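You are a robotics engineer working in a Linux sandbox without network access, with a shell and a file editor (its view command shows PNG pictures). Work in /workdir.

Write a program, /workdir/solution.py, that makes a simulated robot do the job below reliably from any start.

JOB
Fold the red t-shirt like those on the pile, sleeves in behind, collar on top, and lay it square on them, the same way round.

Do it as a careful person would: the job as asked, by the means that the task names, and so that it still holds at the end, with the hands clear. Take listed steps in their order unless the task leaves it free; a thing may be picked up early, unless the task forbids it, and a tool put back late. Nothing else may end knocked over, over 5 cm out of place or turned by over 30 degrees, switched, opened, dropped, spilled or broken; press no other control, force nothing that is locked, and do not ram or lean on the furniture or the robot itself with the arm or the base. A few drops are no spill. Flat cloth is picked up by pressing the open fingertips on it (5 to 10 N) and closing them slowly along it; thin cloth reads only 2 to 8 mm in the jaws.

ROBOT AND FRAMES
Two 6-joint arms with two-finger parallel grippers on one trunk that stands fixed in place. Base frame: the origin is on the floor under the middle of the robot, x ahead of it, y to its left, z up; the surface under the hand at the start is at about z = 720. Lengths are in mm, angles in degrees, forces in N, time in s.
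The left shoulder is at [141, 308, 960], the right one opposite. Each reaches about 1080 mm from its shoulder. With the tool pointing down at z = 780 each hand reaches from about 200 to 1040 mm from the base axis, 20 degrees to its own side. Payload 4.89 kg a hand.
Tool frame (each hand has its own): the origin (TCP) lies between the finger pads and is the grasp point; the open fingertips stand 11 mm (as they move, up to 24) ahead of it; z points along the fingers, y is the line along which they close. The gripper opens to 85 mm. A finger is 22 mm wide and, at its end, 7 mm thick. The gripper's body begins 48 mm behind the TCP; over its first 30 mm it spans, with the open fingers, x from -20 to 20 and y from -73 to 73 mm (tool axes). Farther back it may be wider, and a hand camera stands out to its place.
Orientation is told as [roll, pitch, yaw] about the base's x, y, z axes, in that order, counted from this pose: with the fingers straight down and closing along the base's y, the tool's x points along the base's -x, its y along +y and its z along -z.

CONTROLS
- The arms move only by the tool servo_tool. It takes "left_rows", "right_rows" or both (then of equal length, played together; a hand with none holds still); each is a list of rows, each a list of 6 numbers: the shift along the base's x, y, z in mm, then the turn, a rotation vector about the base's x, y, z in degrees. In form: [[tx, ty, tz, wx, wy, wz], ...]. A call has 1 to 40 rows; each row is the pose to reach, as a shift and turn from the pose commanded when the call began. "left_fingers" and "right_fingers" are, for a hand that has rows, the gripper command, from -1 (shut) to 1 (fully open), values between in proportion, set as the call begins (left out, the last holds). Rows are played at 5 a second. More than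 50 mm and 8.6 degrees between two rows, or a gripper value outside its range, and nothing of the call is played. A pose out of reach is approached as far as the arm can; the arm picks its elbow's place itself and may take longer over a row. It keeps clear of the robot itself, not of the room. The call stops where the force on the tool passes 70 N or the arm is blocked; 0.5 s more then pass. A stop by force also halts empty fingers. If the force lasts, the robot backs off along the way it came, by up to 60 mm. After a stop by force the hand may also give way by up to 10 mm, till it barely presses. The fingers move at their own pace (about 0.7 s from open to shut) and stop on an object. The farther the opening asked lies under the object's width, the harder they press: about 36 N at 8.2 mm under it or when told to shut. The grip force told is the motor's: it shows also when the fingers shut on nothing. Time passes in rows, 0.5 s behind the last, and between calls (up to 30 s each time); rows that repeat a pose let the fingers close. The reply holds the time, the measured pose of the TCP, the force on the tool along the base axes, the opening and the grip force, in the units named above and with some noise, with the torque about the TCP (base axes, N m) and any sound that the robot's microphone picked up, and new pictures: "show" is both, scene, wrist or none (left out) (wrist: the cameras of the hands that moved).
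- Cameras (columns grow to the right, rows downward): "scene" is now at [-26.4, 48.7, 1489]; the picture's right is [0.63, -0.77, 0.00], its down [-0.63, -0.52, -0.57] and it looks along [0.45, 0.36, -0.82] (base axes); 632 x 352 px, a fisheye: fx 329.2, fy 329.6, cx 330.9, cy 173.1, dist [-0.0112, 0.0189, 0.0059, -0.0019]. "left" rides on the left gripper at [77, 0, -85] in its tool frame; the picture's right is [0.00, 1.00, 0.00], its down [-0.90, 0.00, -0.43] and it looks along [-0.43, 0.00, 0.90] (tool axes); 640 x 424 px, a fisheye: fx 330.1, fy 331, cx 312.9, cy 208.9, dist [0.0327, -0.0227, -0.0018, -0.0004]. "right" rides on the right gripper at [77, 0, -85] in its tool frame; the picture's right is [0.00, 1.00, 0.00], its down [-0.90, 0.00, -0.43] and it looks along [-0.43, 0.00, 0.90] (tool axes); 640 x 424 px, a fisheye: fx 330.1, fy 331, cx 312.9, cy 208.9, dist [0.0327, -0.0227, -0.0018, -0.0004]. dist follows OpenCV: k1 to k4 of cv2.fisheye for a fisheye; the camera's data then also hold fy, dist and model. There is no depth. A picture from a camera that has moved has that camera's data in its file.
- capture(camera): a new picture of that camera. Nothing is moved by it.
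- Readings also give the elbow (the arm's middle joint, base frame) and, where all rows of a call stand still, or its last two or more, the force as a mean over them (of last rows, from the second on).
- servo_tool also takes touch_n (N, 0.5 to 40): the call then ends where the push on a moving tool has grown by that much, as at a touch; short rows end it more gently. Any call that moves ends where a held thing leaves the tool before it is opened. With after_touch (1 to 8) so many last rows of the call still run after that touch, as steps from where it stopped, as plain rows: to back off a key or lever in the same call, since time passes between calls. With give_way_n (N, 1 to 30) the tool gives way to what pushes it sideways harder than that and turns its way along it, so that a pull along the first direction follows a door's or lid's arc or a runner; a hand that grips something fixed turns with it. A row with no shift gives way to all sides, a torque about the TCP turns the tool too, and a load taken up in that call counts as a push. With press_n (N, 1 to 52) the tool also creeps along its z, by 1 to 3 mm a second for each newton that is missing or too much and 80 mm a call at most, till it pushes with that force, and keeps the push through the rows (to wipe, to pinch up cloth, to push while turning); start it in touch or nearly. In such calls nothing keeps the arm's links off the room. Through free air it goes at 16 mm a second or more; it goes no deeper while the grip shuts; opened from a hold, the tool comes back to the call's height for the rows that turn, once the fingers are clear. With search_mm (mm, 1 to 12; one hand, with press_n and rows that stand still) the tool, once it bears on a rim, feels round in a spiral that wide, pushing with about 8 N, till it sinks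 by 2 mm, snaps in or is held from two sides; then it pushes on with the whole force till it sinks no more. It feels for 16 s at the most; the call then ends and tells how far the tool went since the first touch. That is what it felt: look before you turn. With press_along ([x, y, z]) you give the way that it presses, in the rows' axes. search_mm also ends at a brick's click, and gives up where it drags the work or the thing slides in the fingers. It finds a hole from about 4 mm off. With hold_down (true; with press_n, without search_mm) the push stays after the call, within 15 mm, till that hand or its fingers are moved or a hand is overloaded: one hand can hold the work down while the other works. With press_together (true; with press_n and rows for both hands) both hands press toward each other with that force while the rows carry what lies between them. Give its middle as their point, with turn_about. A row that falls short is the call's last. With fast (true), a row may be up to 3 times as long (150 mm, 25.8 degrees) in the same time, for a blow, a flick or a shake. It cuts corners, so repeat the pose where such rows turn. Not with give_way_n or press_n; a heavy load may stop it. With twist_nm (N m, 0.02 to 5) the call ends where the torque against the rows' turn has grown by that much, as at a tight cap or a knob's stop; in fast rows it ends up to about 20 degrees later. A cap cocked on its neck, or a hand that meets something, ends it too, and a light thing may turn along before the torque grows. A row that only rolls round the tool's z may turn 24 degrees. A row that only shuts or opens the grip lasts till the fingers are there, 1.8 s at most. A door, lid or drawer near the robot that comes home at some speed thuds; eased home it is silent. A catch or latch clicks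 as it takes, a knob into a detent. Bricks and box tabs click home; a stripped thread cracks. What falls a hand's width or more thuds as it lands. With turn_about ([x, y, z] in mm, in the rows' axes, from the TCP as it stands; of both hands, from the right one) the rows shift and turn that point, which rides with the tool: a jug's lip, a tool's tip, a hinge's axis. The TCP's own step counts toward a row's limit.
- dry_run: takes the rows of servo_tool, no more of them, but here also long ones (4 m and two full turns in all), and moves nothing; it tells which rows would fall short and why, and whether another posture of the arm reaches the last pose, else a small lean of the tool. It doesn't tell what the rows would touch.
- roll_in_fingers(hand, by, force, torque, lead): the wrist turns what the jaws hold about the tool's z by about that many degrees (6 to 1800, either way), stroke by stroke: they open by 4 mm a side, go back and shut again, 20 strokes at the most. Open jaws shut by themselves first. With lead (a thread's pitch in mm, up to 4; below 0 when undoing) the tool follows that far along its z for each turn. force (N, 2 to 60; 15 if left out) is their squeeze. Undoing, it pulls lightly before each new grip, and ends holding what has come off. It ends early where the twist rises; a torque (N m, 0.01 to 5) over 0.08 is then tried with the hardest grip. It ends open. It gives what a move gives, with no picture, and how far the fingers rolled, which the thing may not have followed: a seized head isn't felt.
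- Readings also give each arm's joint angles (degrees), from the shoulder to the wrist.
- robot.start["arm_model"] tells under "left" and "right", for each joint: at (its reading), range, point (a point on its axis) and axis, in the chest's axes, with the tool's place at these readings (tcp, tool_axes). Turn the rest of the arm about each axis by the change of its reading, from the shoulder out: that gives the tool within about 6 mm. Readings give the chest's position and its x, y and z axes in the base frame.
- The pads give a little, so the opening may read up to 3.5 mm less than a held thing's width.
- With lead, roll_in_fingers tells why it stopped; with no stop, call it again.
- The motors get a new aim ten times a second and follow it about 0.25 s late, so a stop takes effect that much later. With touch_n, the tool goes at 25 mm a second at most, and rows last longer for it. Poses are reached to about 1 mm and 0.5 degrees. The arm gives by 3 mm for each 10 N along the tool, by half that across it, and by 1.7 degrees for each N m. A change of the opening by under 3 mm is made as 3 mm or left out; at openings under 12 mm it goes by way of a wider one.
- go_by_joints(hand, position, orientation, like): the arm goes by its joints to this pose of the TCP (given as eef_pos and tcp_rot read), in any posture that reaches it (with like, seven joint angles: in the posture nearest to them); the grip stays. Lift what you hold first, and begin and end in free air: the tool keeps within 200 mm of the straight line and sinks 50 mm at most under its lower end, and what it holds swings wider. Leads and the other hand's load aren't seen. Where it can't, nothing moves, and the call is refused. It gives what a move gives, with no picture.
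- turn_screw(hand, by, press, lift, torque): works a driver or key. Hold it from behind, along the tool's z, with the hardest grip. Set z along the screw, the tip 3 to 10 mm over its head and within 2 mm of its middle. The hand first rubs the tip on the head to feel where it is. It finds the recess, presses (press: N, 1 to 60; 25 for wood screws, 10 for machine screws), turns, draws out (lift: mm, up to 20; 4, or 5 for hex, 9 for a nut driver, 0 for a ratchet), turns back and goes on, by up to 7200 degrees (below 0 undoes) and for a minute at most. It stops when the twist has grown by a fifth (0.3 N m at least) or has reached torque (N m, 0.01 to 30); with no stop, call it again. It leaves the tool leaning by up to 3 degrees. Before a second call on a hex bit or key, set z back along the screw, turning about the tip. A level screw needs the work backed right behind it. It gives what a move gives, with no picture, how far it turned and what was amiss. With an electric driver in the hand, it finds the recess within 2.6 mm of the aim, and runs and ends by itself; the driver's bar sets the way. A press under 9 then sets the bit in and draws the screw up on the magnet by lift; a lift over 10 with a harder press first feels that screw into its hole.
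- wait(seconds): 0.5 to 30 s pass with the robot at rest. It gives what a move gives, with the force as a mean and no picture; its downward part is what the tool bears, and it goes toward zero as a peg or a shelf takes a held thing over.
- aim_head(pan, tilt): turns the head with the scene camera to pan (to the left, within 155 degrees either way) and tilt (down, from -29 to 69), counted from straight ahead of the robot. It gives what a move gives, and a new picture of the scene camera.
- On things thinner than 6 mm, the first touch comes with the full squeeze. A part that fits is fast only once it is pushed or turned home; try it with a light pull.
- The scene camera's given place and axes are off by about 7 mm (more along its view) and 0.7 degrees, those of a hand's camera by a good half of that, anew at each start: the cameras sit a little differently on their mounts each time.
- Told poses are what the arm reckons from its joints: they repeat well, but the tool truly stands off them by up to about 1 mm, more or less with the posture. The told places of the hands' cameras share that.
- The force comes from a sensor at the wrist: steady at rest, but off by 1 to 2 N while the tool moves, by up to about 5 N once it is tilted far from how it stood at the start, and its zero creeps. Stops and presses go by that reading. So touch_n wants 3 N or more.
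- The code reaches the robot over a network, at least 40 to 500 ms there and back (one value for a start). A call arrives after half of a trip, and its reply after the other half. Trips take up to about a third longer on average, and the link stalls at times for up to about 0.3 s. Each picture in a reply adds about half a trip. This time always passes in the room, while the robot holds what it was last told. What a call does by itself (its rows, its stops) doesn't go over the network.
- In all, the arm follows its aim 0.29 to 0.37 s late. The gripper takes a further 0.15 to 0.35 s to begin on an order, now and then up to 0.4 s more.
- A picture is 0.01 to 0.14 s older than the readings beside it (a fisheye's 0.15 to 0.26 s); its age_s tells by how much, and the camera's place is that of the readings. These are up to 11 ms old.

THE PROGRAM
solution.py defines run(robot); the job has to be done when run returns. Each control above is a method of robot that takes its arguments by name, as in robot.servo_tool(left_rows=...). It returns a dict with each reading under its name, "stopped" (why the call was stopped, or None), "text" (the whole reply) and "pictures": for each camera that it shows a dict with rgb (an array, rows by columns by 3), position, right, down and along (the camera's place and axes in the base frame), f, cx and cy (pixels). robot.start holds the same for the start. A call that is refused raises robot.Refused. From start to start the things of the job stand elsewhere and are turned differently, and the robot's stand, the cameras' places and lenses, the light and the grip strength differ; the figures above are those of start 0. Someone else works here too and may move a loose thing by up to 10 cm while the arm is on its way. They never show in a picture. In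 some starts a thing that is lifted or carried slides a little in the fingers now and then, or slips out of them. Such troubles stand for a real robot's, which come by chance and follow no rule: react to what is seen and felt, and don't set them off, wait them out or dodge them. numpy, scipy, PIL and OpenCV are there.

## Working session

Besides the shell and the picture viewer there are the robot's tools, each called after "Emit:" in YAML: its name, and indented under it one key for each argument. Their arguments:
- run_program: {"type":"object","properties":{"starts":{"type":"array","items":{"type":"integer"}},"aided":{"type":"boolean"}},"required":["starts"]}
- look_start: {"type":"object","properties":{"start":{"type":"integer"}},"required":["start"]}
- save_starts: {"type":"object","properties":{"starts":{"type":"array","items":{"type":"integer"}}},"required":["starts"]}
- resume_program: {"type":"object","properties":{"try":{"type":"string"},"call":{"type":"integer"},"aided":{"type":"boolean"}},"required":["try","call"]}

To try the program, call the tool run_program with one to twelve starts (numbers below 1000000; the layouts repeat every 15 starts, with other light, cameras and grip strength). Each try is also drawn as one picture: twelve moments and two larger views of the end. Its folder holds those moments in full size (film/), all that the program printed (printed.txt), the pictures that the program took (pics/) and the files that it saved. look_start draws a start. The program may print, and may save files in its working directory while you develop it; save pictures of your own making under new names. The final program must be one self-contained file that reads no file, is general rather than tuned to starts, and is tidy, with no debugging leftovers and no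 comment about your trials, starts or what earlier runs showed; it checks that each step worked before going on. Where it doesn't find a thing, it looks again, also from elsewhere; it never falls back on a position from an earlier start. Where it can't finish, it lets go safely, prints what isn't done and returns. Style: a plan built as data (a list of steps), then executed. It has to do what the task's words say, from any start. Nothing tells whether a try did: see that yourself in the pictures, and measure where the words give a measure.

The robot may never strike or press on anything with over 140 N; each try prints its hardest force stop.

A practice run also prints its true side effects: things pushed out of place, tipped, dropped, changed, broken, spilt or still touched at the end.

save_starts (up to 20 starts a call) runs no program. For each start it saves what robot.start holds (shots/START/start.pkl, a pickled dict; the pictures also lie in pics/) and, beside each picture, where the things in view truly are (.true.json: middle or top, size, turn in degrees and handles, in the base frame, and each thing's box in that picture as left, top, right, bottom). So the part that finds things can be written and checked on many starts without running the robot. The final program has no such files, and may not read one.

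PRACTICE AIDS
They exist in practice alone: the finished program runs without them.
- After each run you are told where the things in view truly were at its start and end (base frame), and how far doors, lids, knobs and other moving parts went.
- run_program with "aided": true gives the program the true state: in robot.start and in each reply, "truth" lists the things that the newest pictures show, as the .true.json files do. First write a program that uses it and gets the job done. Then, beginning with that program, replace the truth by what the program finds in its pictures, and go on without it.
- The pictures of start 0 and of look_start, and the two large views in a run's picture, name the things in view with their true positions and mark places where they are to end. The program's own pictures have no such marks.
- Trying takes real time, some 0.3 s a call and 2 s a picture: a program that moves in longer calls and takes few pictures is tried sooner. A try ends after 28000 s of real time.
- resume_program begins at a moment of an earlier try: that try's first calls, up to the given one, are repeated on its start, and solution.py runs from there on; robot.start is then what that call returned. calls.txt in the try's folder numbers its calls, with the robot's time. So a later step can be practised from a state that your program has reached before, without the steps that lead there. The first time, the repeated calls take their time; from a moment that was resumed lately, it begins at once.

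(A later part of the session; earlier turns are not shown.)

```bash
cd /workdir && cat src/70_job*
```

```text
# ---------------------------------------------------------------- the job

class Job:
    """The steps of the job. Each ends with a look at the shirt, and raises Trouble if it didn't work."""

    MOVES = 40           # at most this many moves go into spreading the shirt out
    SIZE_SLACK = 25.0    # how far a neat shirt's size and edges may be off the pile's
    STICKING_OUT = 15.0
    BULGE = 3.0          # a thick edge looks this much farther out than it is

    def __init__(self, robot):
        self.hands = Hands(robot)
        self.room, self.eyes = self.hands.room, Eyes(self.hands)
        self.handling, self.pattern = Handling(self.hands, self.eyes), Pattern()
        self.shirt = None    # as last seen
        self.frame = None    # from the middle of its hem to its collar, once it lies flat
        self.laid = None     # on the part that was last held, facing the rest
        self.moves = []
        self.trail = []      # where the pile stood before each push that is not yet undone
        self.chance = np.random.default_rng(0)

    def look(self, near=None, z=TABLE + 5):
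        self.shirt = self.eyes.shirt(self.shirt.middle if near is None else near, z)

    def look_again(self):
        """After a mishap: see where the shirt is now, and keep its frame with it."""
        before = self.shirt
        if before is not None:
            self.look(z=before.view.z)
        if self.frame is not None:
            self.frame = Frame(self.frame.origin + self.shirt.middle - before.middle, self.frame.forward)

    # Finding things

    def survey(self):
        hands, eyes, room = self.hands, self.eyes, self.room
        room.middle = eyes.spot_shirt(eyes.first_pictures)
        hands.move({hand: [hands.arms[hand].leaning_to_reach(raised(hands.at[hand], 1150))] for hand in HANDS})
        pictures = eyes.look_round()
        room.set_mat(eyes.mat(pictures))
        near, pile = eyes.spot_shirt(pictures), eyes.spot_pile(pictures)
        room.pile_top = self.handling.feel_height(pile, TABLE + 110)
        for hand in HANDS:
            eyes.calibrate(hand, near)
        room.pile = eyes.pile(pile)
        self.look(near)

    # Spreading the shirt out

    def spread_out(self):
        """Handle the shirt till it lies flat and face up, where and how it can be folded."""
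        with contextlib.suppress(NoRoom):
            self.return_pile()
        self.moves.append(None)
        while (choice := self.next_move()) is not None:
            if sum(move is not None for move in self.moves) >= self.MOVES:
                raise Trouble("the shirt does not come to lie flat")
            self.moves.append(choice[0])
            try:
                self.laid = choice[0](*choice[1:])
            except Trouble:
                self.moves.append(None)
                self.handling.put_down()
                self.look()
            else:
                self.look(self.laid.at(200))

    def next_move(self):
        """The move that gets most out of how the shirt lies, with its arguments; None if it is ready to be folded."""
        shirt, outline, moves = self.shirt, self.shirt.outline, self.moves
        if shirt.covers(self.room.pile.origin):
            return (self.take_off_pile,)
        body, hem_score = self.pattern.find_hem(outline)
        self.frame = self.flat_frame(body) if hem_score > 0.7 else None
        face = 1 if shirt.print_area > 1000 else -1
        smooth = self.frame is not None and hem_score > 0.86 and moves[-1] == self.hold_by_hem
        if smooth and face > 0 and self.off_course(self.frame.forward) < 60:
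            if self.fold_room(self.frame) > (-25 if moves[-4:].count(self.hold_by_hem) > 1 else -5):
                return None
        if moves[-4:].count(None) < 2:
            if self.frame is not None and face * self.frame.forward[0] < -0.3:
                # It would end with its collar toward the robot. Two hands can't swap sides, but one can turn it round.
                return self.draw_out, outline.nearest_corner(self.frame.at(*Pattern.TIP * (1, face))), 1
            if (self.frame is not None or hem_score > 0.8) and moves[-5:].count(self.hold_by_hem) < 3:
                if moves[-1] != self.hold_by_hem or smooth and face > 0:
                    return self.hold_by_hem, body
                return self.hold_by_sleeves, body
            top, sleeve_score, side = self.pattern.find_sleeve(outline)
            sleeve, opposite = (top.at(*Pattern.TIP * (1, s)) for s in (side, -side))
            missing = norm(outline.nearest_corner(opposite) - opposite)
            shows = sleeve_score > 0.85 and missing < 130 or sleeve_score > 0.7 and missing < 60 and hem_score < 0.6
            if shows and moves[-3:].count(self.hold_by_sleeves) < 2:
                return self.hold_by_sleeves, top
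            if moves[-1] == self.draw_out:
                head = outline.farthest(-self.laid.forward)
                tail = outline.ring[np.argmax(norm(outline.ring - head))]
                if norm(tail - head) > (440 if moves[-2] == self.draw_out else 405):
                    return self.hold_by_ends, head, tail
                if moves[-3:].count(self.draw_out) < 3:
                    return self.draw_out, tail
            elif sleeve_score > 0.76:
                return self.draw_out, outline.nearest_corner(sleeve)
            elif moves[-1] == self.hold_by_ends and moves.count(self.hold_by_ends) % 3:
                return self.draw_out, outline.farthest(self.laid.forward)
        tips = shirt.tips()[:3 if self.draw_out in moves else 1]
        return self.draw_out, tips[self.chance.integers(len(tips))], 1

    def neck(self, frame):
        """The middle of the neck near where this frame has it, or None if the outline doesn't show it there."""
        outline, chosen = self.shirt.outline, self.pattern.chosen
        frame = self.pattern.refit(outline, frame, chosen(("neck", "shoulder")))
        return frame.at(*Pattern.NAPE) if self.pattern.agreement(outline, frame, chosen(("neck",))) > 0.7 else None

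    def flat_frame(self, body):
        """The frame from hem to collar, or None if the shirt doesn't lie flat between them."""
        nape = self.neck(body)
        if nape is None or (abs(body.local(nape) - Pattern.NAPE) > (16, 25)).any() or self.shirt.area < 118000:
            return None
        return Frame(body.origin, unit(nape - body.origin))

    def off_course(self, forward):
        """By how much the collar points away from the way that is best for the move onto the pile."""
        return abs(wrap(bearing(forward) - np.clip(bearing(self.room.pile.forward), -20, 20)))

    def fold_room(self, frame):
        """The least room that the hands have in any fold of a shirt that lies flat in this frame."""
        low, high, room = TABLE + 24, TABLE + 190, self.room
        folds = [np.minimum.reduce([room.for_two([frame.at(15, across * side), frame.at(384, across * side)], z)
                                    for across, z in ((120, low), (150, low + 45), (-60, high))]) for side in (1, -1)]
        folds.append(room.for_lift([(frame, 200, low), (frame, 390, high + 60)]))
        return np.min(np.max(folds, 1), 0)

    def handiness(self, frame):
        """Rates a flat shirt's frame, from 0 down: by the room for its folds and by its way round."""
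        room = self.fold_room(frame)
        return 0.4 * np.minimum(room - 25, 0) + 2 * np.minimum(room, 0) - 0.5 * np.maximum(self.off_course(frame.forward) - 15, 0)

    def whim(self, frame):
        """A liking for some direction, which grows each time that a move is made again, so that nothing repeats for ever."""
        return min(7 * self.moves[:-1].count(self.moves[-1]), 28) * dot(frame.forward, heading(137.5 * len(self.moves)))

    def draw_out(self, tip, side=None):
        """Draw the shirt out long by a tip: to the left (1), to the right (-1), or to the side on which the tip lies."""
        grip, out = self.shirt.inside(tip, 20)
        return self.handling.lay_out(self.shirt, grip, bearing(out), side or np.sign(tip[1] - self.shirt.middle[1]))

    def take_off_pile(self):
        pile = self.room.pile
        places = pile.at(*np.array([(60, 40), (60, -40), (0, 0)]).T)
        laid = self.handling.lay_out(self.shirt, places[np.argmax(self.shirt.depth(places) > 0)], bearing(pile.forward), 1)
        self.room.pile = self.eyes.pile(pile.origin)
        return laid

    def hold_by_ends(self, *tips):
        """The ends of a shirt drawn out long are a sleeve and the opposite corner of the hem. This bares the other sleeve."""
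        grips = [(grip, bearing(out)) for grip, out in map(self.shirt.inside, tips)]
        return self.handling.spread(self.shirt, grips, 495, 350, lambda laid: np.minimum(self.room.for_two(
            [laid.at(150, 220), laid.at(150, -220)], HOVER_Z).max(0) - 50, 0) + self.whim(laid))

    def hold_by_sleeves(self, frame):
        """This lays the body flat with its hem toward the robot, and bares both corners of the hem."""
        tips = [self.shirt.outline.nearest_corner(frame.at(*Pattern.TIP * (1, side))) for side in (1, -1)]
        grips = [(grip, bearing(out) + 90) for grip, out in map(self.shirt.inside, tips)]

        def wanted(laid):
            at_hem = self.room.for_two([laid.at(330, side * Pattern.HEM[1]) for side in (1, -1)], TABLE + 24).max(0)
            return np.minimum(at_hem - 30, 0) - 1.5 * np.maximum(self.off_course(-laid.forward) - 35, 0) + self.whim(laid)

        return self.handling.spread(self.shirt, grips, 460, 350, wanted)

    def hold_by_hem(self, frame):
        """This lays the shoulders and the collar flat as well. Turned over in this hold, the hem would roll up."""
        grips = []
        for side in (1, -1):
            out = unit(frame.at(-1, side) - frame.origin)
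            grips.append((self.shirt.outline.nearest(frame.at(0, side * Pattern.HEM[1]) + 25 * out) - 18 * out, bearing(out)))
        return self.handling.spread(self.shirt, grips, 300, 440, lambda laid: self.handiness(laid) + self.whim(laid), may_flip=False)

    # Folding

    def fold_side(self, side, drag, taper):
        """Fold one side with its sleeve in behind. The fold is pulled taut, and runs a little inward at the shoulder."""
        frame, half = self.frame, self.room.pile.size[1] / 2 - 4
        length, nape = frame.local(self.shirt.outline.ring)[:, 0].max(), self.neck(frame)
        along, across = Pattern.NAPE if nape is None else frame.local(nape)
        fold = side * half + np.clip(across / 2, -6, 6)
        low, high = frame.at(15, fold + side), frame.at(length - 44, fold - side * taper)
        line = Frame((low + high) / 2, -side * left_of(unit(high - low)))
        stretch = np.clip(Pattern.NAPE[0] + 10 - along, 4, 20)
        self.handling.follow(self.shirt, 40, fold_track(line, 170, 162, drag, 12), norm(high - low), stretch)
        self.look()

        outline = self.shirt.outline
        edge, sticking_out = outline.edge(frame, -line.forward, ((25, -400), (length - 70, 400)))
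        frame = Frame(edge.at(-half), -side * left_of(edge.forward))
        hem, _ = outline.edge(frame, -frame.forward, ((-300, -half), (-100, half)))
        self.frame = Frame(frame.at(frame.local(hem.origin)[0]), frame.forward)
        nape = self.neck(self.frame)
        if sticking_out > self.STICKING_OUT or nape is None or abs(self.frame.local(nape)[1]) > 22:
            raise Trouble("the side is not folded straight")

    def folded(self, forward):
        """The rectangle round the folded shirt, with this way to the front."""
        ring = self.shirt.outline.ring
        shape = Rectangle.fitted(ring).facing(forward).reaching(ring)
        if shape.distance(ring).max() > self.STICKING_OUT:
            raise Trouble("something sticks out of the folded shirt")
        return shape

    def stack(self):
        """Lift the shirt by its cross fold and drape it over the pile, which is slid nearer if both hands don't get there."""
        room, shape = self.room, self.folded(self.frame.forward)
        room.pile = self.eyes.pile(room.pile.origin)
        if abs(shape.size[1] - room.pile.size[1]) > self.SIZE_SLACK:
            raise Trouble("the shirt is not as wide as the pile")
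        for _ in range(5):
            with contextlib.suppress(NoRoom):
                self.handling.follow(self.shirt, 56, *self.lift_plan(shape, room.pile))
                return self.look(room.pile.origin, room.pile_top + 14)
            place = self.route_to_berth(shape)[0]
            self.trail.append(room.pile)
            self.shove_pile(place)
        raise NoRoom("the hands don't get the shirt onto the pile")

    def cross_fold(self, shape):
        """The line on which the lower half of the shirt is folded in behind. A little length goes into the bend."""
        return Frame(shape.at(shape.size[0] / 2 - self.room.pile.size[0] - 6), shape.forward)

    def lift_plan(self, shape, pile):
        """The track for lifting the shirt onto the pile, and how far apart the hands hold its cross fold."""
        return lift_track(self.cross_fold(shape), pile, self.room.pile_top), max(shape.size[1] - 48, 128)

    # Sliding the pile

    def free_of_shirt(self, xy):
        return np.minimum(self.room.on_mat(xy) - 10, -self.shirt.depth(xy) - 30)

    def berth_merit(self, shape, piles):
        """Rates places of the pile for the lift onto it: by the hands' reach and room, and by how far the shirt is turned."""
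        room, line, length = self.room, self.cross_fold(shape)[None], piles.size[0]
        reach = np.max([norm(piles.at(80) - arm.base[:2]) for arm in room.arms.values()], 0)
        merit = -0.1 * np.maximum(reach, 950) - 0.15 * abs(wrap(bearing(piles.forward) - bearing(shape.forward)))
        near, high = piles[reach < 1150], room.pile_top + length + 20
        rooms = np.full(len(merit), -200.0)
        rooms[reach < 1150] = room.for_lift([(line, 0, TABLE + 24), (line, 190, high), (near, length / 2 + 40, high),
                                             (near, -length / 2 - 10, room.pile_top + 100)]).max(0)
        return merit + np.minimum(rooms, 20)

    def route_to_berth(self, shape):
        """The places through which to push the pile so that both hands get the shirt onto it."""
        room, choices, found = self.room, Shove.choices(), []
        piles, routes, merits = room.pile[None], np.zeros((1, 0, 2)), np.zeros(1)
        for _ in range(2):
            start, choice = np.indices((len(routes), len(choices))).reshape(2, -1)
            places = piles[start].at(*choices[choice].T)
            shoves = Shove(piles[start], places)
            clear = shoves.clearance(self.free_of_shirt)
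            merits, free = merits[start] + np.minimum(clear, 15) / 2 - 0.02 * shoves.length - 25, np.flatnonzero(clear > 0)
            berths = self.berth_merit(shape, shoves.piles[-1][free])
            best = np.argsort(-merits[free] - berths)[:len(choices)]
            rooms = Shove(piles[start[free[best]]], places[free[best]]).room_both_ways(room)
            best, rooms = best[rooms > -4], rooms[rooms > -4]
            piles, merits = shoves.piles[-1][free[best]], merits[free[best]] + np.minimum(rooms, 15) / 2
            routes = np.concatenate([routes[start[free[best]]], piles.origin[:, None]], 1)
            found += zip(merits + berths[best], routes, (piles[i] for i in range(len(routes))))
        for _, route, berth in sorted(found, key=lambda option: -option[0])[:12]:
            if self.handling.ways_along(*self.lift_plan(shape, berth))[0][0] > -5:
                return route
        raise NoRoom("the pile can't be brought within reach of both hands")

    def shove_pile(self, place):
        """Push the pile toward a place and see where it has gone. With the red shirt on it, that shows where."""
        room, pile = self.room, self.room.pile
        shove, seat = Shove(pile, place), pile.local(self.shirt.points.mean(0))
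        loaded = self.shirt.covers(pile.origin)
        if not loaded and shove.clearance(self.free_of_shirt) < -25:
            raise NoRoom("the shirt lies in the pile's way")
        room.pile = self.handling.push(shove, loaded)
        if loaded:
            self.look(room.pile.origin, room.pile_top + 14)
            room.pile.origin = room.pile.origin + self.shirt.points.mean(0) - room.pile.at(*seat)
        else:
            room.pile = self.eyes.pile(room.pile.origin)

    def return_pile(self):
        """Push the pile back the way that it came."""
        while self.trail:
            goal = self.trail[-1]
            for _ in range(4):
                if norm(self.room.pile.origin - goal.origin) > 18:
                    self.shove_pile(goal.origin)
            if norm(self.room.pile.origin - goal.origin) > 35 or self.room.pile.forward @ goal.forward < 0.9:
                raise NoRoom("the pile is not back in its place")
            self.trail.pop()

    # The last look

    def inspect(self):
        self.check_cover()
        pile, shirt = self.room.pile, self.shirt
        packet, local = self.folded(pile.forward), pile.local(shirt.outline.ring)
        beyond = np.array([-local.min(0), local.max(0)]) - pile.size / 2 - self.BULGE
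        offs = np.vstack([beyond, beyond.sum(0), pile.local(packet.corners()) - pile.local_corners()])
        if abs(offs).max() > self.SIZE_SLACK - 2:
            raise Trouble("the shirt does not lie square on the pile")
        nape = self.neck(Frame(packet.at(packet.size[0] / 2 - Pattern.HORN[0]), packet.forward))
        if shirt.print_area < 1000 or nape is None or abs(packet.local(nape)[1]) > 22:
            raise Trouble("the collar does not show in the middle on top")

    def check_cover(self):
        shirt, view = self.shirt, self.shirt.view
        bare = view.colours.dyed & (shirt.depth(view.grid) < -40) & (self.room.pile.distance(view.grid) < 100)
        if bare.sum() * view.cell ** 2 > 1500:
            raise Trouble("the shirt does not cover the pile")


# ---------------------------------------------------------------- the plan

Step = collections.namedtuple("Step", "name action arguments again_from")
ATTEMPTS = 5


def plan(job):
    """The steps in their order. A step that fails names the one from which the work is taken up again."""
    return [
        Step("find the mat, the pile and the shirt", job.survey, (), 0),
        Step("spread the shirt out, face up", job.spread_out, (), 1),
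        Step("fold its left side in behind", job.fold_side, (1, 25, 3), 1),
        Step("fold its right side in behind", job.fold_side, (-1, 0, 9), 1),
        Step("fold it in half and lay it on the pile", job.stack, (), 1),
        Step("see that the shirt lies neatly", job.inspect, (), 1),
        Step("push the pile back to its place, if it was moved", job.return_pile, (), 6),
        Step("see that the shirt still covers the pile", job.check_cover, (), 1),
    ]


def carry_out(job, steps, index=0):
    """Do the steps. Gives those that are not done."""
    failures, upset = 0, False
    while index < len(steps) and failures < ATTEMPTS:
        step = steps[index]
        try:
            if upset:
                job.look_again()
            step.action(*step.arguments)
            index, upset = index + 1, False
        except (Trouble, job.hands.robot.Refused) as trouble:
            print(f"Could not {step.name}: {trouble}.")
            job.handling.put_down()
            index = index if isinstance(trouble, Missed) else step.again_from
            failures, upset = failures + 1, True
    return steps[index:]


def run(robot):
    job = Job(robot)
    left = carry_out(job, plan(job))
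    with contextlib.suppress(Trouble, robot.Refused):
        job.return_pile()
    print("Not done: " + "; ".join(step.name for step in left) + "." if left else "The folded shirt lies on the pile.")
```

```bash
cd /workdir && cat src/40_vision* src/45_shapes*
```

```text
# ---------------------------------------------------------------- pictures

def box_corners(x, y, z):
    return np.array(list(itertools.product(x, y, z)), float)


class Picture:
    """A fisheye picture and the camera that took it."""

    def __init__(self, data, hand_pose=None, opening=OPEN):
        self.rgb = np.asarray(data["rgb"])
        self.origin = np.array(data["position"], float)
        self.axes = np.array([data["right"], data["down"], data["along"]], float)
        self.focal = np.array([data["f"], data.get("fy", data["f"])])
        self.centre = np.array([data["cx"], data["cy"]])
        self.dist = np.r_[np.array(data.get("dist", np.zeros(4)))[::-1], 1.0]
        self.clear = np.zeros(self.rgb.shape[:2], np.uint8)
        cv2.circle(self.clear, tuple(self.centre.astype(int)), int(self.focal[0]), 1, -1)
        self.clear[[0, -1]] = self.clear[:, [0, -1]] = 0
        if hand_pose is not None:
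            for box in self.gripper_boxes(opening):
                shadow = self.project(hand_pose[:3] + box @ tool_axes(hand_pose).T)
                cv2.fillConvexPoly(self.clear, cv2.convexHull(shadow.astype(np.int32)), 0)

    @staticmethod
    def gripper_boxes(opening):
        pad, tip = opening / 2, fingertip_reach(opening)
        yield box_corners((-22, 22), (-80, 80), (-80, -52))
        for side in (1, -1):
            yield box_corners((-14, 14), side * np.array([pad - 5, pad + 16]), (-30, tip + 5))
            yield box_corners((-20, 20), side * np.array([pad - 15, pad + 34]), (-60, -20))

    def _bent(self, angle):
        return angle * np.polyval(self.dist, angle ** 2)

    def project(self, points):
        v = (points - self.origin) @ self.axes.T
        radius = norm(v[..., :2]) + 1e-9
        angle = np.minimum(np.arctan2(radius, v[..., 2]), 1.45)
        return self.centre + self.focal * v[..., :2] * (self._bent(angle) / radius)[..., None]

    def rays(self, pixels):
        q = (pixels - self.centre) / self.focal
        angle = bent = norm(q)
        for _ in range(6):
            angle = angle + bent - self._bent(angle)
        return np.concatenate([unit(q) * np.sin(angle)[..., None], np.cos(angle)[..., None]], -1) @ self.axes

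    def on_plane(self, pixels, z):
        rays = self.rays(pixels)
        return self.origin[:2] + rays[..., :2] * ((z - self.origin[2]) / rays[..., 2:])


class TopView:
    """Pictures laid out on a level plane, rows along x and columns along y; earlier pictures lie on top."""

    def __init__(self, pictures, middle, half, z, cell):
        self.cell, self.z, self.origin = cell, z, np.asarray(middle, float) - half
        ticks = np.arange(0, 2 * half, cell)
        points = np.stack(np.meshgrid(ticks + self.origin[0], ticks + self.origin[1], [z], indexing="ij"), -1)[:, :, 0]
        self.rgb = np.zeros(points.shape, np.uint8)
        self.seen = np.zeros(points.shape[:2], bool)
        for picture in pictures:
            pixels = picture.project(points).astype(np.float32)
            fresh = (cv2.remap(picture.clear, pixels, None, cv2.INTER_NEAREST) > 0) & ~self.seen
            self.rgb[fresh] = cv2.remap(picture.rgb, pixels, None, cv2.INTER_LINEAR)[fresh]
            self.seen |= fresh
        self.colours, self.grid = Colours(self.rgb), points[..., :2]

    def place(self, cells):
        return self.origin + self.cell * np.asarray(cells, float)

    def cells(self, places):
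        return (np.asarray(places) - self.origin) / self.cell

    def points(self, mask):
        return self.place(np.argwhere(mask))

    def sample(self, values, places):
        cells = np.moveaxis(self.cells(places), -1, 0)
        return ndimage.map_coordinates(values, cells, output=float, order=1, mode="nearest")

    def cut_off(self, mask):
        """The places where a patch runs out of sight."""
        return self.points(mask & ndimage.binary_dilation(~self.seen, iterations=3, border_value=1))

    def outline(self, mask):
        contours, _ = cv2.findContours(mask.astype(np.uint8), cv2.RETR_EXTERNAL, cv2.CHAIN_APPROX_NONE)
        ring = self.place(max(contours, key=len)[:, 0, ::-1])
        ring = ndimage.gaussian_filter1d(ring, 1.5, axis=0, mode="wrap")
        if dot(left_of(ring), np.roll(ring, -1, 0)).sum() < 0:
            ring = ring[::-1]
        return Outline(resampled(np.vstack([ring, ring[:1]]), Outline.STEP)[:-1])


def resampled(line, step):
    length = np.r_[0, np.cumsum(norm(np.diff(line, axis=0)))]
    ticks = np.linspace(0, length[-1], max(int(round(length[-1] / step)), 1) + 1)
    return np.stack([np.interp(ticks, length, part) for part in line.T], -1)


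class Colours:
    """Sorts the cells of a view by colour, relative to how the mat looks in it."""

    def __init__(self, rgb):
        smooth = cv2.GaussianBlur(rgb.astype(np.float32) / 255, (0, 0), 0.8)
        self.hue, self.saturation, self.value = hue, saturation, value = np.moveaxis(
            cv2.cvtColor(smooth, cv2.COLOR_RGB2HSV), -1, 0)
        self.red = (abs(wrap(hue + 3)) < 19) & (saturation > 0.28) & (value > 0.08)
        blue = (abs(hue - 214) < 19) & (saturation > 0.2) & (value > 0.08)
        mat_hue, mat_saturation = (np.median(hue[blue]), np.percentile(saturation[blue], 70)) if blue.any() else (210, 0.5)
        self.mat = (abs(hue - mat_hue) < 12) & (saturation > 0.68 * mat_saturation) & (value > 0.08)
        self.dyed = (abs(wrap(hue - mat_hue)) > 13) & (saturation > 0.3) & (value > 0.15) & ~self.red


def largest_patch(mask, cleaning=1):
    labels, count = ndimage.label(ndimage.binary_opening(mask, iterations=cleaning))
    if count == 0:
        return labels > 0
    return labels == 1 + np.argmax(np.bincount(labels.ravel())[1:])


def hull_of(mask):
    hull = np.zeros(mask.shape, np.uint8)
    cv2.fillConvexPoly(hull, cv2.convexHull(cv2.findNonZero(mask.astype(np.uint8))), 1)
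    return hull > 0


# ---------------------------------------------------------------- shapes

class Frame:
    """A place on the table with a direction, or an array of them: `along` runs that way and `across` to its left."""

    def __init__(self, origin, forward):
        self.origin, self.forward = np.asarray(origin, float), np.asarray(forward, float)

    def __getitem__(self, index):
        part = copy.copy(self)
        part.origin, part.forward = self.origin[index], self.forward[index]
        return part

    def local(self, xy):
        return np.stack([dot(xy - self.origin, self.forward), dot(xy - self.origin, left_of(self.forward))], -1)

    def at(self, along, across=0.0):
        along, across = np.asarray(along)[..., None], np.asarray(across)[..., None]
        return self.origin + along * self.forward + across * left_of(self.forward)


class Rectangle(Frame):
    def __init__(self, middle, forward, length, width):
        super().__init__(middle, forward)
        self.size = np.array([length, width])

    def distance(self, xy):
        outside = abs(self.local(xy)) - self.size / 2
        return norm(np.maximum(outside, 0)) + np.minimum(outside.max(-1), 0)

    def local_corners(self):
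        return self.size / 2 * [[1, 1], [-1, 1], [-1, -1], [1, -1]]

    def corners(self):
        return self.at(*self.local_corners().T)

    def facing(self, direction):
        """The same rectangle, with the side that lies most nearly that way as its front."""
        turns = int(np.round(wrap(bearing(direction) - bearing(self.forward)) / 90))
        return Rectangle(self.origin, heading(bearing(self.forward) + 90 * turns), *np.roll(self.size, turns))

    @staticmethod
    def fitted(ring):
        """The rectangle that most of an outline runs along."""
        middle, size, angle = cv2.minAreaRect(ring.astype(np.float32))
        fit = np.r_[middle, angle, size]
        for slack in (12.0, 3.0):
            fit = optimize.least_squares(lambda q: Rectangle(q[:2], heading(q[2]), *q[3:]).distance(ring), fit,
                                         loss="cauchy", f_scale=slack).x
        return Rectangle(fit[:2], heading(fit[2]), *fit[3:])

    def reaching(self, ring):
        """The same rectangle with its front moved to the foremost point of an outline."""
        back, front = -self.size[0] / 2, self.local(ring)[:, 0].max()
        return Rectangle(self.at((back + front) / 2), self.forward, front - back, self.size[1])


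def hollow(shape, ring):
    """How deep an outline dips in the middle of a rectangle's front, as it does at the neck."""
    along, across = shape.local(ring).T
    near, share = along > shape.size[0] / 4, abs(across) / shape.size[1]
    return along[near & (share > 0.2) & (share < 0.36)].max(initial=0) - along[near & (share < 0.08)].max(initial=0)


def folded_shape(ring):
    """The rectangle round a folded shirt, whose front is the side with the neck."""
    box = Rectangle.fitted(ring)
    sides = [box.facing(heading(bearing(box.forward) + turn)) for turn in (0, 90, 180, 270)]
    return max(sides, key=lambda side: hollow(side, ring)).reaching(ring)


class Outline:
    """A closed, counter-clockwise line of points STEP apart."""

    STEP = 4.0

    def __init__(self, ring):
        self.ring, self.tree = ring, cKDTree(ring)
        self.outward = -left_of(unit(np.roll(ring, -2, 0) - np.roll(ring, 2, 0)))
        self.before = bearing(np.roll(ring, 2, 0) - np.roll(ring, 10, 0))
        self.after = bearing(np.roll(ring, -10, 0) - np.roll(ring, -2, 0))
        self.turn = wrap(bearing(np.roll(ring, -7, 0) - ring) - bearing(ring - np.roll(ring, 7, 0)))
        self.corners = np.flatnonzero((self.turn > 35) & (self.turn == ndimage.maximum_filter1d(self.turn, 11, mode="wrap")))

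    def nearest(self, xy):
        return self.ring[self.tree.query(xy)[1]]

    def nearest_corner(self, xy):
        return min(self.ring[self.corners], key=lambda corner: norm(corner - xy))

    def farthest(self, direction):
        return self.ring[np.argmax(self.ring @ direction)]

    def straight_from(self, index):
        """How far the outline runs straight on from one of its points, on the side where that is farther."""
        lengths = []
        for way in (1, -1):
            run = self.ring[(index + way * np.arange(3, 55)) % len(self.ring)]
            off_chord = abs((run - run[0]) @ left_of(unit(run - run[0])).T)
            lengths.append(self.STEP * np.argmax(np.r_[np.triu(off_chord).max(0) > 12, True]))
        return max(lengths)

    def edge(self, frame, outward, within):
        """The straight line along the part that faces one way and lies within bounds in a frame.

        Gives it as a frame that faces outward, and how far that part stands out from it.
        """
        local = frame.local(self.ring)
        part = self.ring[(self.outward @ outward > 0.3) & (local > within[0]).all(1) & (local < within[1]).all(1)]
        if len(part) < 10:
            raise Trouble("an edge of the shirt is not where it should be")
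        *way, x, y = cv2.fitLine(part.astype(np.float32), cv2.DIST_HUBER, 2.0, 0.01, 0.01).ravel()
        line = Frame((x, y), left_of(way) * np.sign(left_of(way) @ outward))
        return line, line.local(part)[:, 0].max()


class Pattern:
    """The outline of the shirt lying flat, in a frame that runs from the middle of the hem to the collar."""

    HEM, ARMPIT, CUFF, TIP, HORN, NAPE = np.array([(0, 160), (262, 160), (238, 203), (320, 250), (428, 54), (412, 0)], float)

    def __init__(self, drawn_in=0.0):
        seam, self.corner = (self.TIP + self.HORN) / 2, self.HEM - (0, drawn_in)
        half = [("hem", (0, 0), self.corner), ("side", self.corner, self.ARMPIT - (40, drawn_in / 2)),
                ("cuff", self.CUFF, self.TIP), ("sleeve", self.TIP, seam), ("shoulder", seam, self.HORN),
                ("neck", self.HORN, self.NAPE)]
        points, outward, parts = [], [], []
        for (name, start, end), side in itertools.product(half, (1, -1)):
            line = resampled(np.array([start, end], float), 9.0)
            points.append((line[1:] + line[:-1]) / 2 * (1, side))
            outward += [left_of(unit(line[-1] - line[0])) * (1, side)] * len(points[-1])
            parts += [(name, side)] * len(points[-1])
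        self.points, self.outward, self.parts = np.vstack(points), np.array(outward), parts

    def chosen(self, names, sides=(1, -1)):
        return np.array([name in names and side in sides for name, side in self.parts])

    def _agreement(self, outline, origins, angles, use):
        frames = Frame(origins[:, None], heading(angles)[:, None])
        points = frames.at(*self.points[use].T)
        outward = frames.at(*self.outward[use].T) - frames.origin
        distance, index = outline.tree.query(points)
        facing = np.clip((dot(outward, outline.outward[index]) - 0.6) / 0.25, 0, 1)
        return points, outward, dot(outline.ring[index] - points, outward), distance, facing

    def agreement(self, outline, frame, use, slack=8.0):
        """Which share of these parts of the pattern runs along the outline."""
        *_, distance, facing = self._agreement(outline, frame.origin[None], bearing(frame.forward)[None], use)
        return float(np.mean(facing * np.exp(-(distance / slack) ** 4)))

    def _settled(self, outline, origins, angles, use):
        for slack in (25, 25, 20, 15, 12, 9, 7, 7):
            points, outward, off, distance, facing = self._agreement(outline, origins, angles, use)
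            weight = facing * np.exp(-(distance / slack) ** 2)
            centres = points.mean(1)
            effect = np.dstack([outward, dot(left_of(points - centres[:, None]), outward) / 200])
            normal = np.einsum("hn,hni,hnj->hij", weight, effect, effect) + 0.3 * np.eye(3)
            step = np.linalg.solve(normal, np.einsum("hn,hni,hn->hi", weight, effect, off)[..., None])[..., 0]
            origins = origins + step[:, :2] + left_of(origins - centres) * step[:, 2:] / 200
            angles = angles + np.degrees(step[:, 2] / 200)
        return origins, angles

    def refit(self, outline, frame, use):
        """The frame near this one in which these parts of the pattern lie on the outline."""
        origins, angles = self._settled(outline, frame.origin[None], bearing(frame.forward)[None], use)
        return Frame(origins[0], heading(angles[0]))

    def match(self, outline, anchors, use, stray):
        """Lay parts of the pattern on the outline, trying each anchor on each corner. Gives the best frame and score."""
        origins, angles = [], []
        for (anchor, before, after), corner in itertools.product(anchors, outline.corners):
            for angle in (outline.before[corner] - bearing(anchor - before), outline.after[corner] - bearing(after - anchor)):
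                origins.append(outline.ring[corner] - Frame((0, 0), heading(angle)).at(*anchor))
                angles.append(angle)
        if not angles:
            return Frame(outline.ring[0], (1, 0)), 0.0
        origins, angles = self._settled(outline, np.array(origins), np.array(angles), use)
        *_, distance, facing = self._agreement(outline, origins, angles, use)
        scores = np.mean(facing * np.exp(-(distance / 8.0) ** 4), 1)
        along, across = np.moveaxis(Frame(origins[:, None], heading(angles)[:, None]).local(outline.ring), -1, 0)
        scores -= np.mean(stray(along, across), 1)
        best = np.argmax(scores)
        return Frame(origins[best], heading(angles[best])), float(scores[best])

    @staticmethod
    def _anchor(corner, toward_hem, toward_neck, side):
        corner, before, after = (np.array(p) * (1, side) for p in (corner, toward_neck, toward_hem))
        return (corner, before, after) if side > 0 else (corner, after, before)

    @classmethod
    def find_hem(cls, outline):
        """The frame and score of the hem with the sides next to it. Its corners may be drawn in a little."""
        def stray(along, across):
            return 2 * ((along < -20) | (along < 170) & (abs(across) > cls.HEM[1] + 25))

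        found = []
        for pattern in map(cls, (0.0, 7.0, 14.0)):
            anchors = [cls._anchor(pattern.corner, (0, 0), cls.ARMPIT, side) for side in (1, -1)]
            found.append(pattern.match(outline, anchors, pattern.chosen(("hem", "side")), stray))
        return max(found, key=lambda match: match[1])

    def find_sleeve(self, outline):
        """The frame, score and side of the sleeve that best shows with its shoulder and the neck."""
        found = []
        for side in (1, -1):
            use = self.chosen(("cuff", "sleeve", "shoulder"), (side,)) | self.chosen(("neck",))
            anchors = [self._anchor(self.TIP, self.CUFF, self.HORN, side), self._anchor(self.CUFF, self.ARMPIT, self.TIP, side)]
            found.append(self.match(outline, anchors, use, lambda along, across: along > self.HORN[0] + 30) + (side,))
        return max(found, key=lambda match: match[1])
```

```bash
cd /workdir && cat src/50_eyes*; cat dev/ed.py dev/build.py dev/full.py dev/y4.py
```

```text
# ---------------------------------------------------------------- looking

class Shirt:
    """The red shirt as a view from above shows it."""

    def __init__(self, view):
        colours, self.view = view.colours, view
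        red = largest_patch(colours.red)
        if red.sum() * view.cell ** 2 < 8000:
            raise Trouble("the red shirt is not in sight")
        pale = (colours.saturation < 0.24) | (abs(colours.hue - 45) < 20)
        printed = pale & hull_of(red) & (colours.value > 0.9 * np.median(colours.value[red]))
        printed = ndimage.binary_opening(printed, iterations=2)
        self.mask = ndimage.binary_fill_holes(largest_patch(red | ndimage.binary_dilation(printed)))
        self.points, self.outline = view.points(self.mask), view.outline(self.mask)
        self.area = len(self.points) * view.cell ** 2
        self.print_area = (printed & self.mask).sum() * view.cell ** 2
        self.middle = (self.points.min(0) + self.points.max(0)) / 2
        self.depths = view.cell * (ndimage.distance_transform_edt(self.mask) - ndimage.distance_transform_edt(~self.mask))

    def depth(self, places):
        """How far inside the outline these places lie; below zero outside it."""
        return self.view.sample(self.depths, places)

    def covers(self, place):
        return self.depth(place[None])[0] > 0

    def inside(self, tip, by=18.0):
        """A place just inside a tip of the outline, and the way that the tip points."""
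        out = unit(tip - self.points[norm(self.points - tip) < 45].mean(0))
        return tip - by * out, out

    def bulk(self, tip):
        """Which share of the ground round a tip is covered: little where a thin corner sticks out."""
        return np.sum(norm(self.points - tip) < 55) * self.view.cell ** 2 / (np.pi * 55 ** 2)

    def tips(self):
        """The corners of the outline. First come thin ones with a straight flank, as a sleeve or the hem has."""
        outline = self.outline
        return outline.ring[sorted(outline.corners, key=lambda i: self.bulk(outline.ring[i]) - 0.0015 * outline.straight_from(i))]


class Eyes:
    """Takes pictures with the hands' cameras and finds things in them."""

    def __init__(self, hands):
        self.hands, self.room = hands, hands.room
        start = hands.reading["pictures"]
        self.mount = {hand: (start[hand]["position"] - hands.at[hand][:3]) @ tool_axes(hands.at[hand])
                      for hand in HANDS}
        self.first_pictures = [Picture(start[name], hands.at.get(name)) for name in (*HANDS, "scene")]
        self.error = {hand: np.zeros(2) for hand in HANDS}
        self.asides = itertools.cycle((0.0, -20.0, 20.0))

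    def picture(self, hand):
        at = self.hands.at[hand]
        picture = Picture(self.hands.robot.capture(camera=hand)["pictures"][hand], at, self.hands.opening(hand))
        picture.origin[:2] -= self.error[hand] @ [heading(at[3]), heading(at[3] + 90)]
        return picture

    def pose_with_camera_at(self, hand, xy, z, yaw, lean=(0.0, 0.0)):
        p = pose(xy, z, yaw, lean)
        p[:2] -= (tool_axes(p) @ self.mount[hand])[:2]
        return p

    def within_reach(self, hand, xy, reach=560.0):
        base = self.hands.arms[hand].base[:2]
        return base + unit(xy - base) * np.clip(norm(xy - base), 300, reach)

    def look_pose(self, hand, target, forward, aside=0.0, z=LOOK_Z):
        """A pose that has the target in the middle of the part of the picture that the fingers leave free."""
        height = z + 85 - TABLE
        camera = self.within_reach(hand, target - 0.2 * height * forward + aside * left_of(forward),
                                   560 + 0.8 * (LOOK_Z - z))
        slant = unit(target - camera) * np.degrees(np.arctan2(norm(target - camera), height))
        p = self.pose_with_camera_at(hand, camera, z, bearing(forward), slant - 17 * forward)
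        return self.hands.arms[hand].leaning_to_reach(p)

    def look(self, target):
        """A picture of a place from either hand; the one from more nearly above comes first."""
        forward = unit(target)
        options = [{hand: self.look_pose(hand, target, forward, apart * self.hands.arms[hand].side) for hand in HANDS}
                   for apart in (120, 160, 210, 280, 360)]
        goals = max(options, key=lambda option: min(self.room.for_hands(option), 5))
        self.hands.travel(goals, grips=dict.fromkeys(HANDS, OPEN))
        return sorted(map(self.picture, HANDS), key=lambda picture: norm(picture.origin[:2] - target))

    def look_closely(self, target):
        """One picture from nearer by, with the other hand out of the way."""
        hand = min(HANDS, key=lambda hand: norm(self.hands.arms[hand].base[:2] - target))
        forward = unit(target - self.hands.arms[hand].base[:2])
        self.hands.travel({hand: self.look_pose(hand, target, forward, z=1130.0)}, grips=dict.fromkeys(HANDS, OPEN))
        return self.picture(hand)

    def look_round(self):
        """Pictures of the whole work surface, from elsewhere than the last time."""
        pictures, aside = [], next(self.asides)
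        for back, turn in ((0, 0), (35, 0), (0, -45)):
            goals = {hand: self.room.rest_pose(hand, aside) for hand in HANDS}
            for hand, goal in goals.items():
                goal[2:] += [-2 * back, turn * self.hands.arms[hand].side, *(-back * heading(goal[3]))]
            self.hands.travel(goals, grips=dict.fromkeys(HANDS, OPEN))
            pictures += map(self.picture, HANDS)
        return pictures

    def spot_shirt(self, pictures):
        """Roughly where the shirt is: the largest red patch on or against the mat. With none, where to search."""
        view = TopView(pictures, self.room.middle, 900, TABLE, 4.0)
        near_mat = ndimage.distance_transform_edt(~largest_patch(view.colours.mat, 2)) * view.cell < 150
        points = view.points(largest_patch(view.colours.red & near_mat))
        return points.mean(0) if len(points) * view.cell ** 2 > 3000 else self.room.middle

    def shirt(self, near, z=TABLE + 4):
        """The whole shirt from above. Looks again if it isn't where expected or is cut off."""
        for _ in range(4):
            pictures = self.look(near)
            try:
                shirt = Shirt(TopView(pictures, near, 480, z, 2.0))
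            except Trouble:
                near = self.spot_shirt(pictures + self.look_round())
                continue
            if norm(shirt.middle - near) > 90:
                near = shirt.middle
                continue
            cut = shirt.view.cut_off(shirt.mask)
            if len(cut):
                shirt = Shirt(TopView(pictures + self.look((cut.mean(0) + near) / 2), shirt.middle, 480, z, 2.0))
            return shirt
        raise Trouble("the red shirt is not in sight")

    def has_moved(self, shirt, hand):
        """Whether the shirt under a hand no longer lies as it was seen."""
        view = TopView([self.picture(hand)], self.hands.at[hand][:2], 130, shirt.view.z, 3.0)
        depth = shirt.depth(view.grid)
        changed = view.colours.mat & (depth > 20) | view.colours.red & (depth < -50) & (self.room.on_mat(view.grid) > 30)
        return changed.sum() * view.cell ** 2 > 1500

    def mat(self, pictures):
        """The rectangle that most pictures show as mat."""
        votes = 0
        for picture in pictures:
            view = TopView([picture], self.room.middle, 1000, TABLE, 4.0)
            counts = view.seen & (norm(view.grid - picture.origin[:2]) < 850) & (view.grid[..., 0] > PLATE_FRONT - 20)
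            votes = votes + counts * np.where(view.colours.mat, 1.0, -0.7)
        patch = largest_patch(votes > 0, 4)
        if patch.sum() * view.cell ** 2 < 3e5:
            raise Trouble("the mat is not in sight")
        return Rectangle.fitted(view.outline(patch).ring)

    def top_of_pile(self, pictures, near, half, z, cell):
        """The view, and the patch of it that the uppermost folded shirt fills."""
        view = TopView(pictures, near, half, z, cell)
        dyed = view.colours.dyed & (self.room.mat.distance(view.grid) < 15)
        patch = largest_patch(dyed, int(16 / cell))
        if patch.sum() * cell ** 2 < 8000:
            raise Trouble("the pile is not in sight")
        alike = abs(wrap(view.colours.hue - np.median(view.colours.hue[patch]))) < 30
        return view, ndimage.binary_fill_holes(largest_patch(dyed & alike, 2))

    def spot_pile(self, pictures):
        view, patch = self.top_of_pile(pictures, self.room.middle, 800, TABLE + 35, 4.0)
        return view.points(patch).mean(0)

    def pile(self, near):
        """The uppermost folded shirt, with its collar to the front and with its rounded edges, which lie in shade."""
        for _ in range(4):
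            picture = self.look_closely(near)
            try:
                view, patch = self.top_of_pile([picture], near, 320, self.room.pile_top - 6, 1.5)
            except Trouble:
                near = self.spot_pile(self.look_round())
                continue
            ring = view.outline(patch).ring
            if not len(view.cut_off(patch)) and norm(ring.mean(0) - near) < 60:
                shape = folded_shape(ring)
                return Rectangle(shape.origin, shape.forward, *(shape.size + 12))
            near = ring.mean(0)
        raise Trouble("the pile is not wholly in sight")

    def calibrate(self, hand, landmark):
        """Find by how much a camera misplaces things: turned about itself, it has to see the shirt stay put."""
        camera = self.within_reach(hand, landmark - 170 * unit(landmark - self.hands.arms[hand].base[:2]), 580)
        yaws = bearing(landmark - camera) + np.array([-45.0, 45.0])
        views = []
        for yaw in yaws:
            self.hands.travel({hand: self.pose_with_camera_at(hand, camera, LOOK_Z, yaw)})
            views.append(TopView([self.picture(hand)], landmark, 300, TABLE, 1.5))
        first, second = (view.colours.red.astype(np.float32) for view in views)
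        inner = np.s_[16:-16, 16:-16]
        both = ndimage.binary_erosion(views[0].seen & views[1].seen, np.ones((33, 33))).astype(np.float32)
        misfit = cv2.matchTemplate(first, second[inner], cv2.TM_SQDIFF, mask=both[inner])
        if misfit.min() < 0.05 * (second * both).sum() - 100:
            shift = 1.5 * (np.array(np.unravel_index(misfit.argmin(), misfit.shape)) - 16)
            turns = [np.array([heading(yaw), heading(yaw + 90)]).T for yaw in yaws]
            self.error[hand] += np.linalg.solve(turns[0] - turns[1], shift)

def sub(f,a,b):
    f='/workdir/src/'+[n for n in __import__('os').listdir('/workdir/src') if n.startswith(str(f))][0] if isinstance(f,int) else f
    s=open(f).read(); assert s.count(a)==1,(f,a,s.count(a)); open(f,'w').write(s.replace(a,b))
def between(f,a,b,new):
    f='/workdir/src/'+[n for n in __import__('os').listdir('/workdir/src') if n.startswith(str(f))][0] if isinstance(f,int) else f
    s=open(f).read(); assert s.count(a)==1,(f,a,s.count(a)); i=s.index(a); j=len(s) if b is None else s.index(b,i+1); open(f,'w').write(s[:i]+new+s[j:])
"""build.py [dev file] [run:call[:var]]... : solution.py = src (+ recorder + dev file + resume contexts)"""
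import sys,glob,re,pickle,ast,numpy as np
src=''.join(open(f).read() for f in sorted(glob.glob('/workdir/src/*.py')))
if len(sys.argv)>1:
    src+=open('/workdir/dev/rec.py').read(); ctx=[]
    for a in sys.argv[2:]:
        run,call,*var=a.split(':'); L=open(f'/workdir/runs/{run}/log.txt').read(); call=int(call)
        m=re.search(rf'^CTX {call} (.*)',L,re.M)
        if m: c=ast.literal_eval(m.group(1))
        else:
            sys.path.insert(0,'/workdir/dev'); from sv import *
            allp=[q for q in pictures('/workdir/runs/'+run) if q[0]<30]; E=Eyes.__new__(Eyes); E.room=Room({}); M=E.mat([q[3] for q in allp if q[1]=='start' and q[0]>0][:6])
            t=[t for q in allp for t in q[4].get('truth',[]) if 'teal' in t['name']][0]
            err=eval(re.search(r'^cal (.*)',L,re.M).group(1),{'array':list}); T=[o[3] for o in observations('/workdir/runs/'+run) if o[1]==call][0]
            at=[float(x) for x in re.search(rf'^#{call-2} .*\|l (\S+) (\S+) (\S+)',L,re.M).groups()]
            c=dict(at=at,error=err,mat=[*M.origin.round().tolist(),float(bearing(M.forward)),*M.size.round().tolist()],pile=[*t['centre'][:2],t['yaw']+90,216,175],near=T['centre'][:2])
        c['var']=eval(f'dict({":".join(var)})'); ctx.append(c)
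    S=pickle.load(open('/workdir/shots/0/start.pkl','rb'))
    src+=f"\nCTX={ctx!r}\nARM_MODEL={S['arm_model']!r}\n"+open(sys.argv[1]).read()
open('/workdir/solution.py','w').write(src)

CAP=480
_run=run
def run(robot):
    robot=Rec(robot); guarded(lambda:_run(robot))
VAR={}
def run(robot):
    robot=Rec(robot); J,c=resumed(robot); VAR.update(c['var']); guarded(lambda:trial(robot,J,c))
def trial(robot,J,c):
    J.look(np.array(c['near']),z=c['z']); steps=plan(J); left=carry_out(J,steps[:VAR.get('until',9)],VAR.get('step',4)); print([s.name for s in left])
    log('FINAL',_fmt(J.room.pile))
CAP=VAR.get('cap',1e9)
_put=Handling.put_down
def _stop(s): _put(s); raise Late()
Handling.put_down=_stop
```

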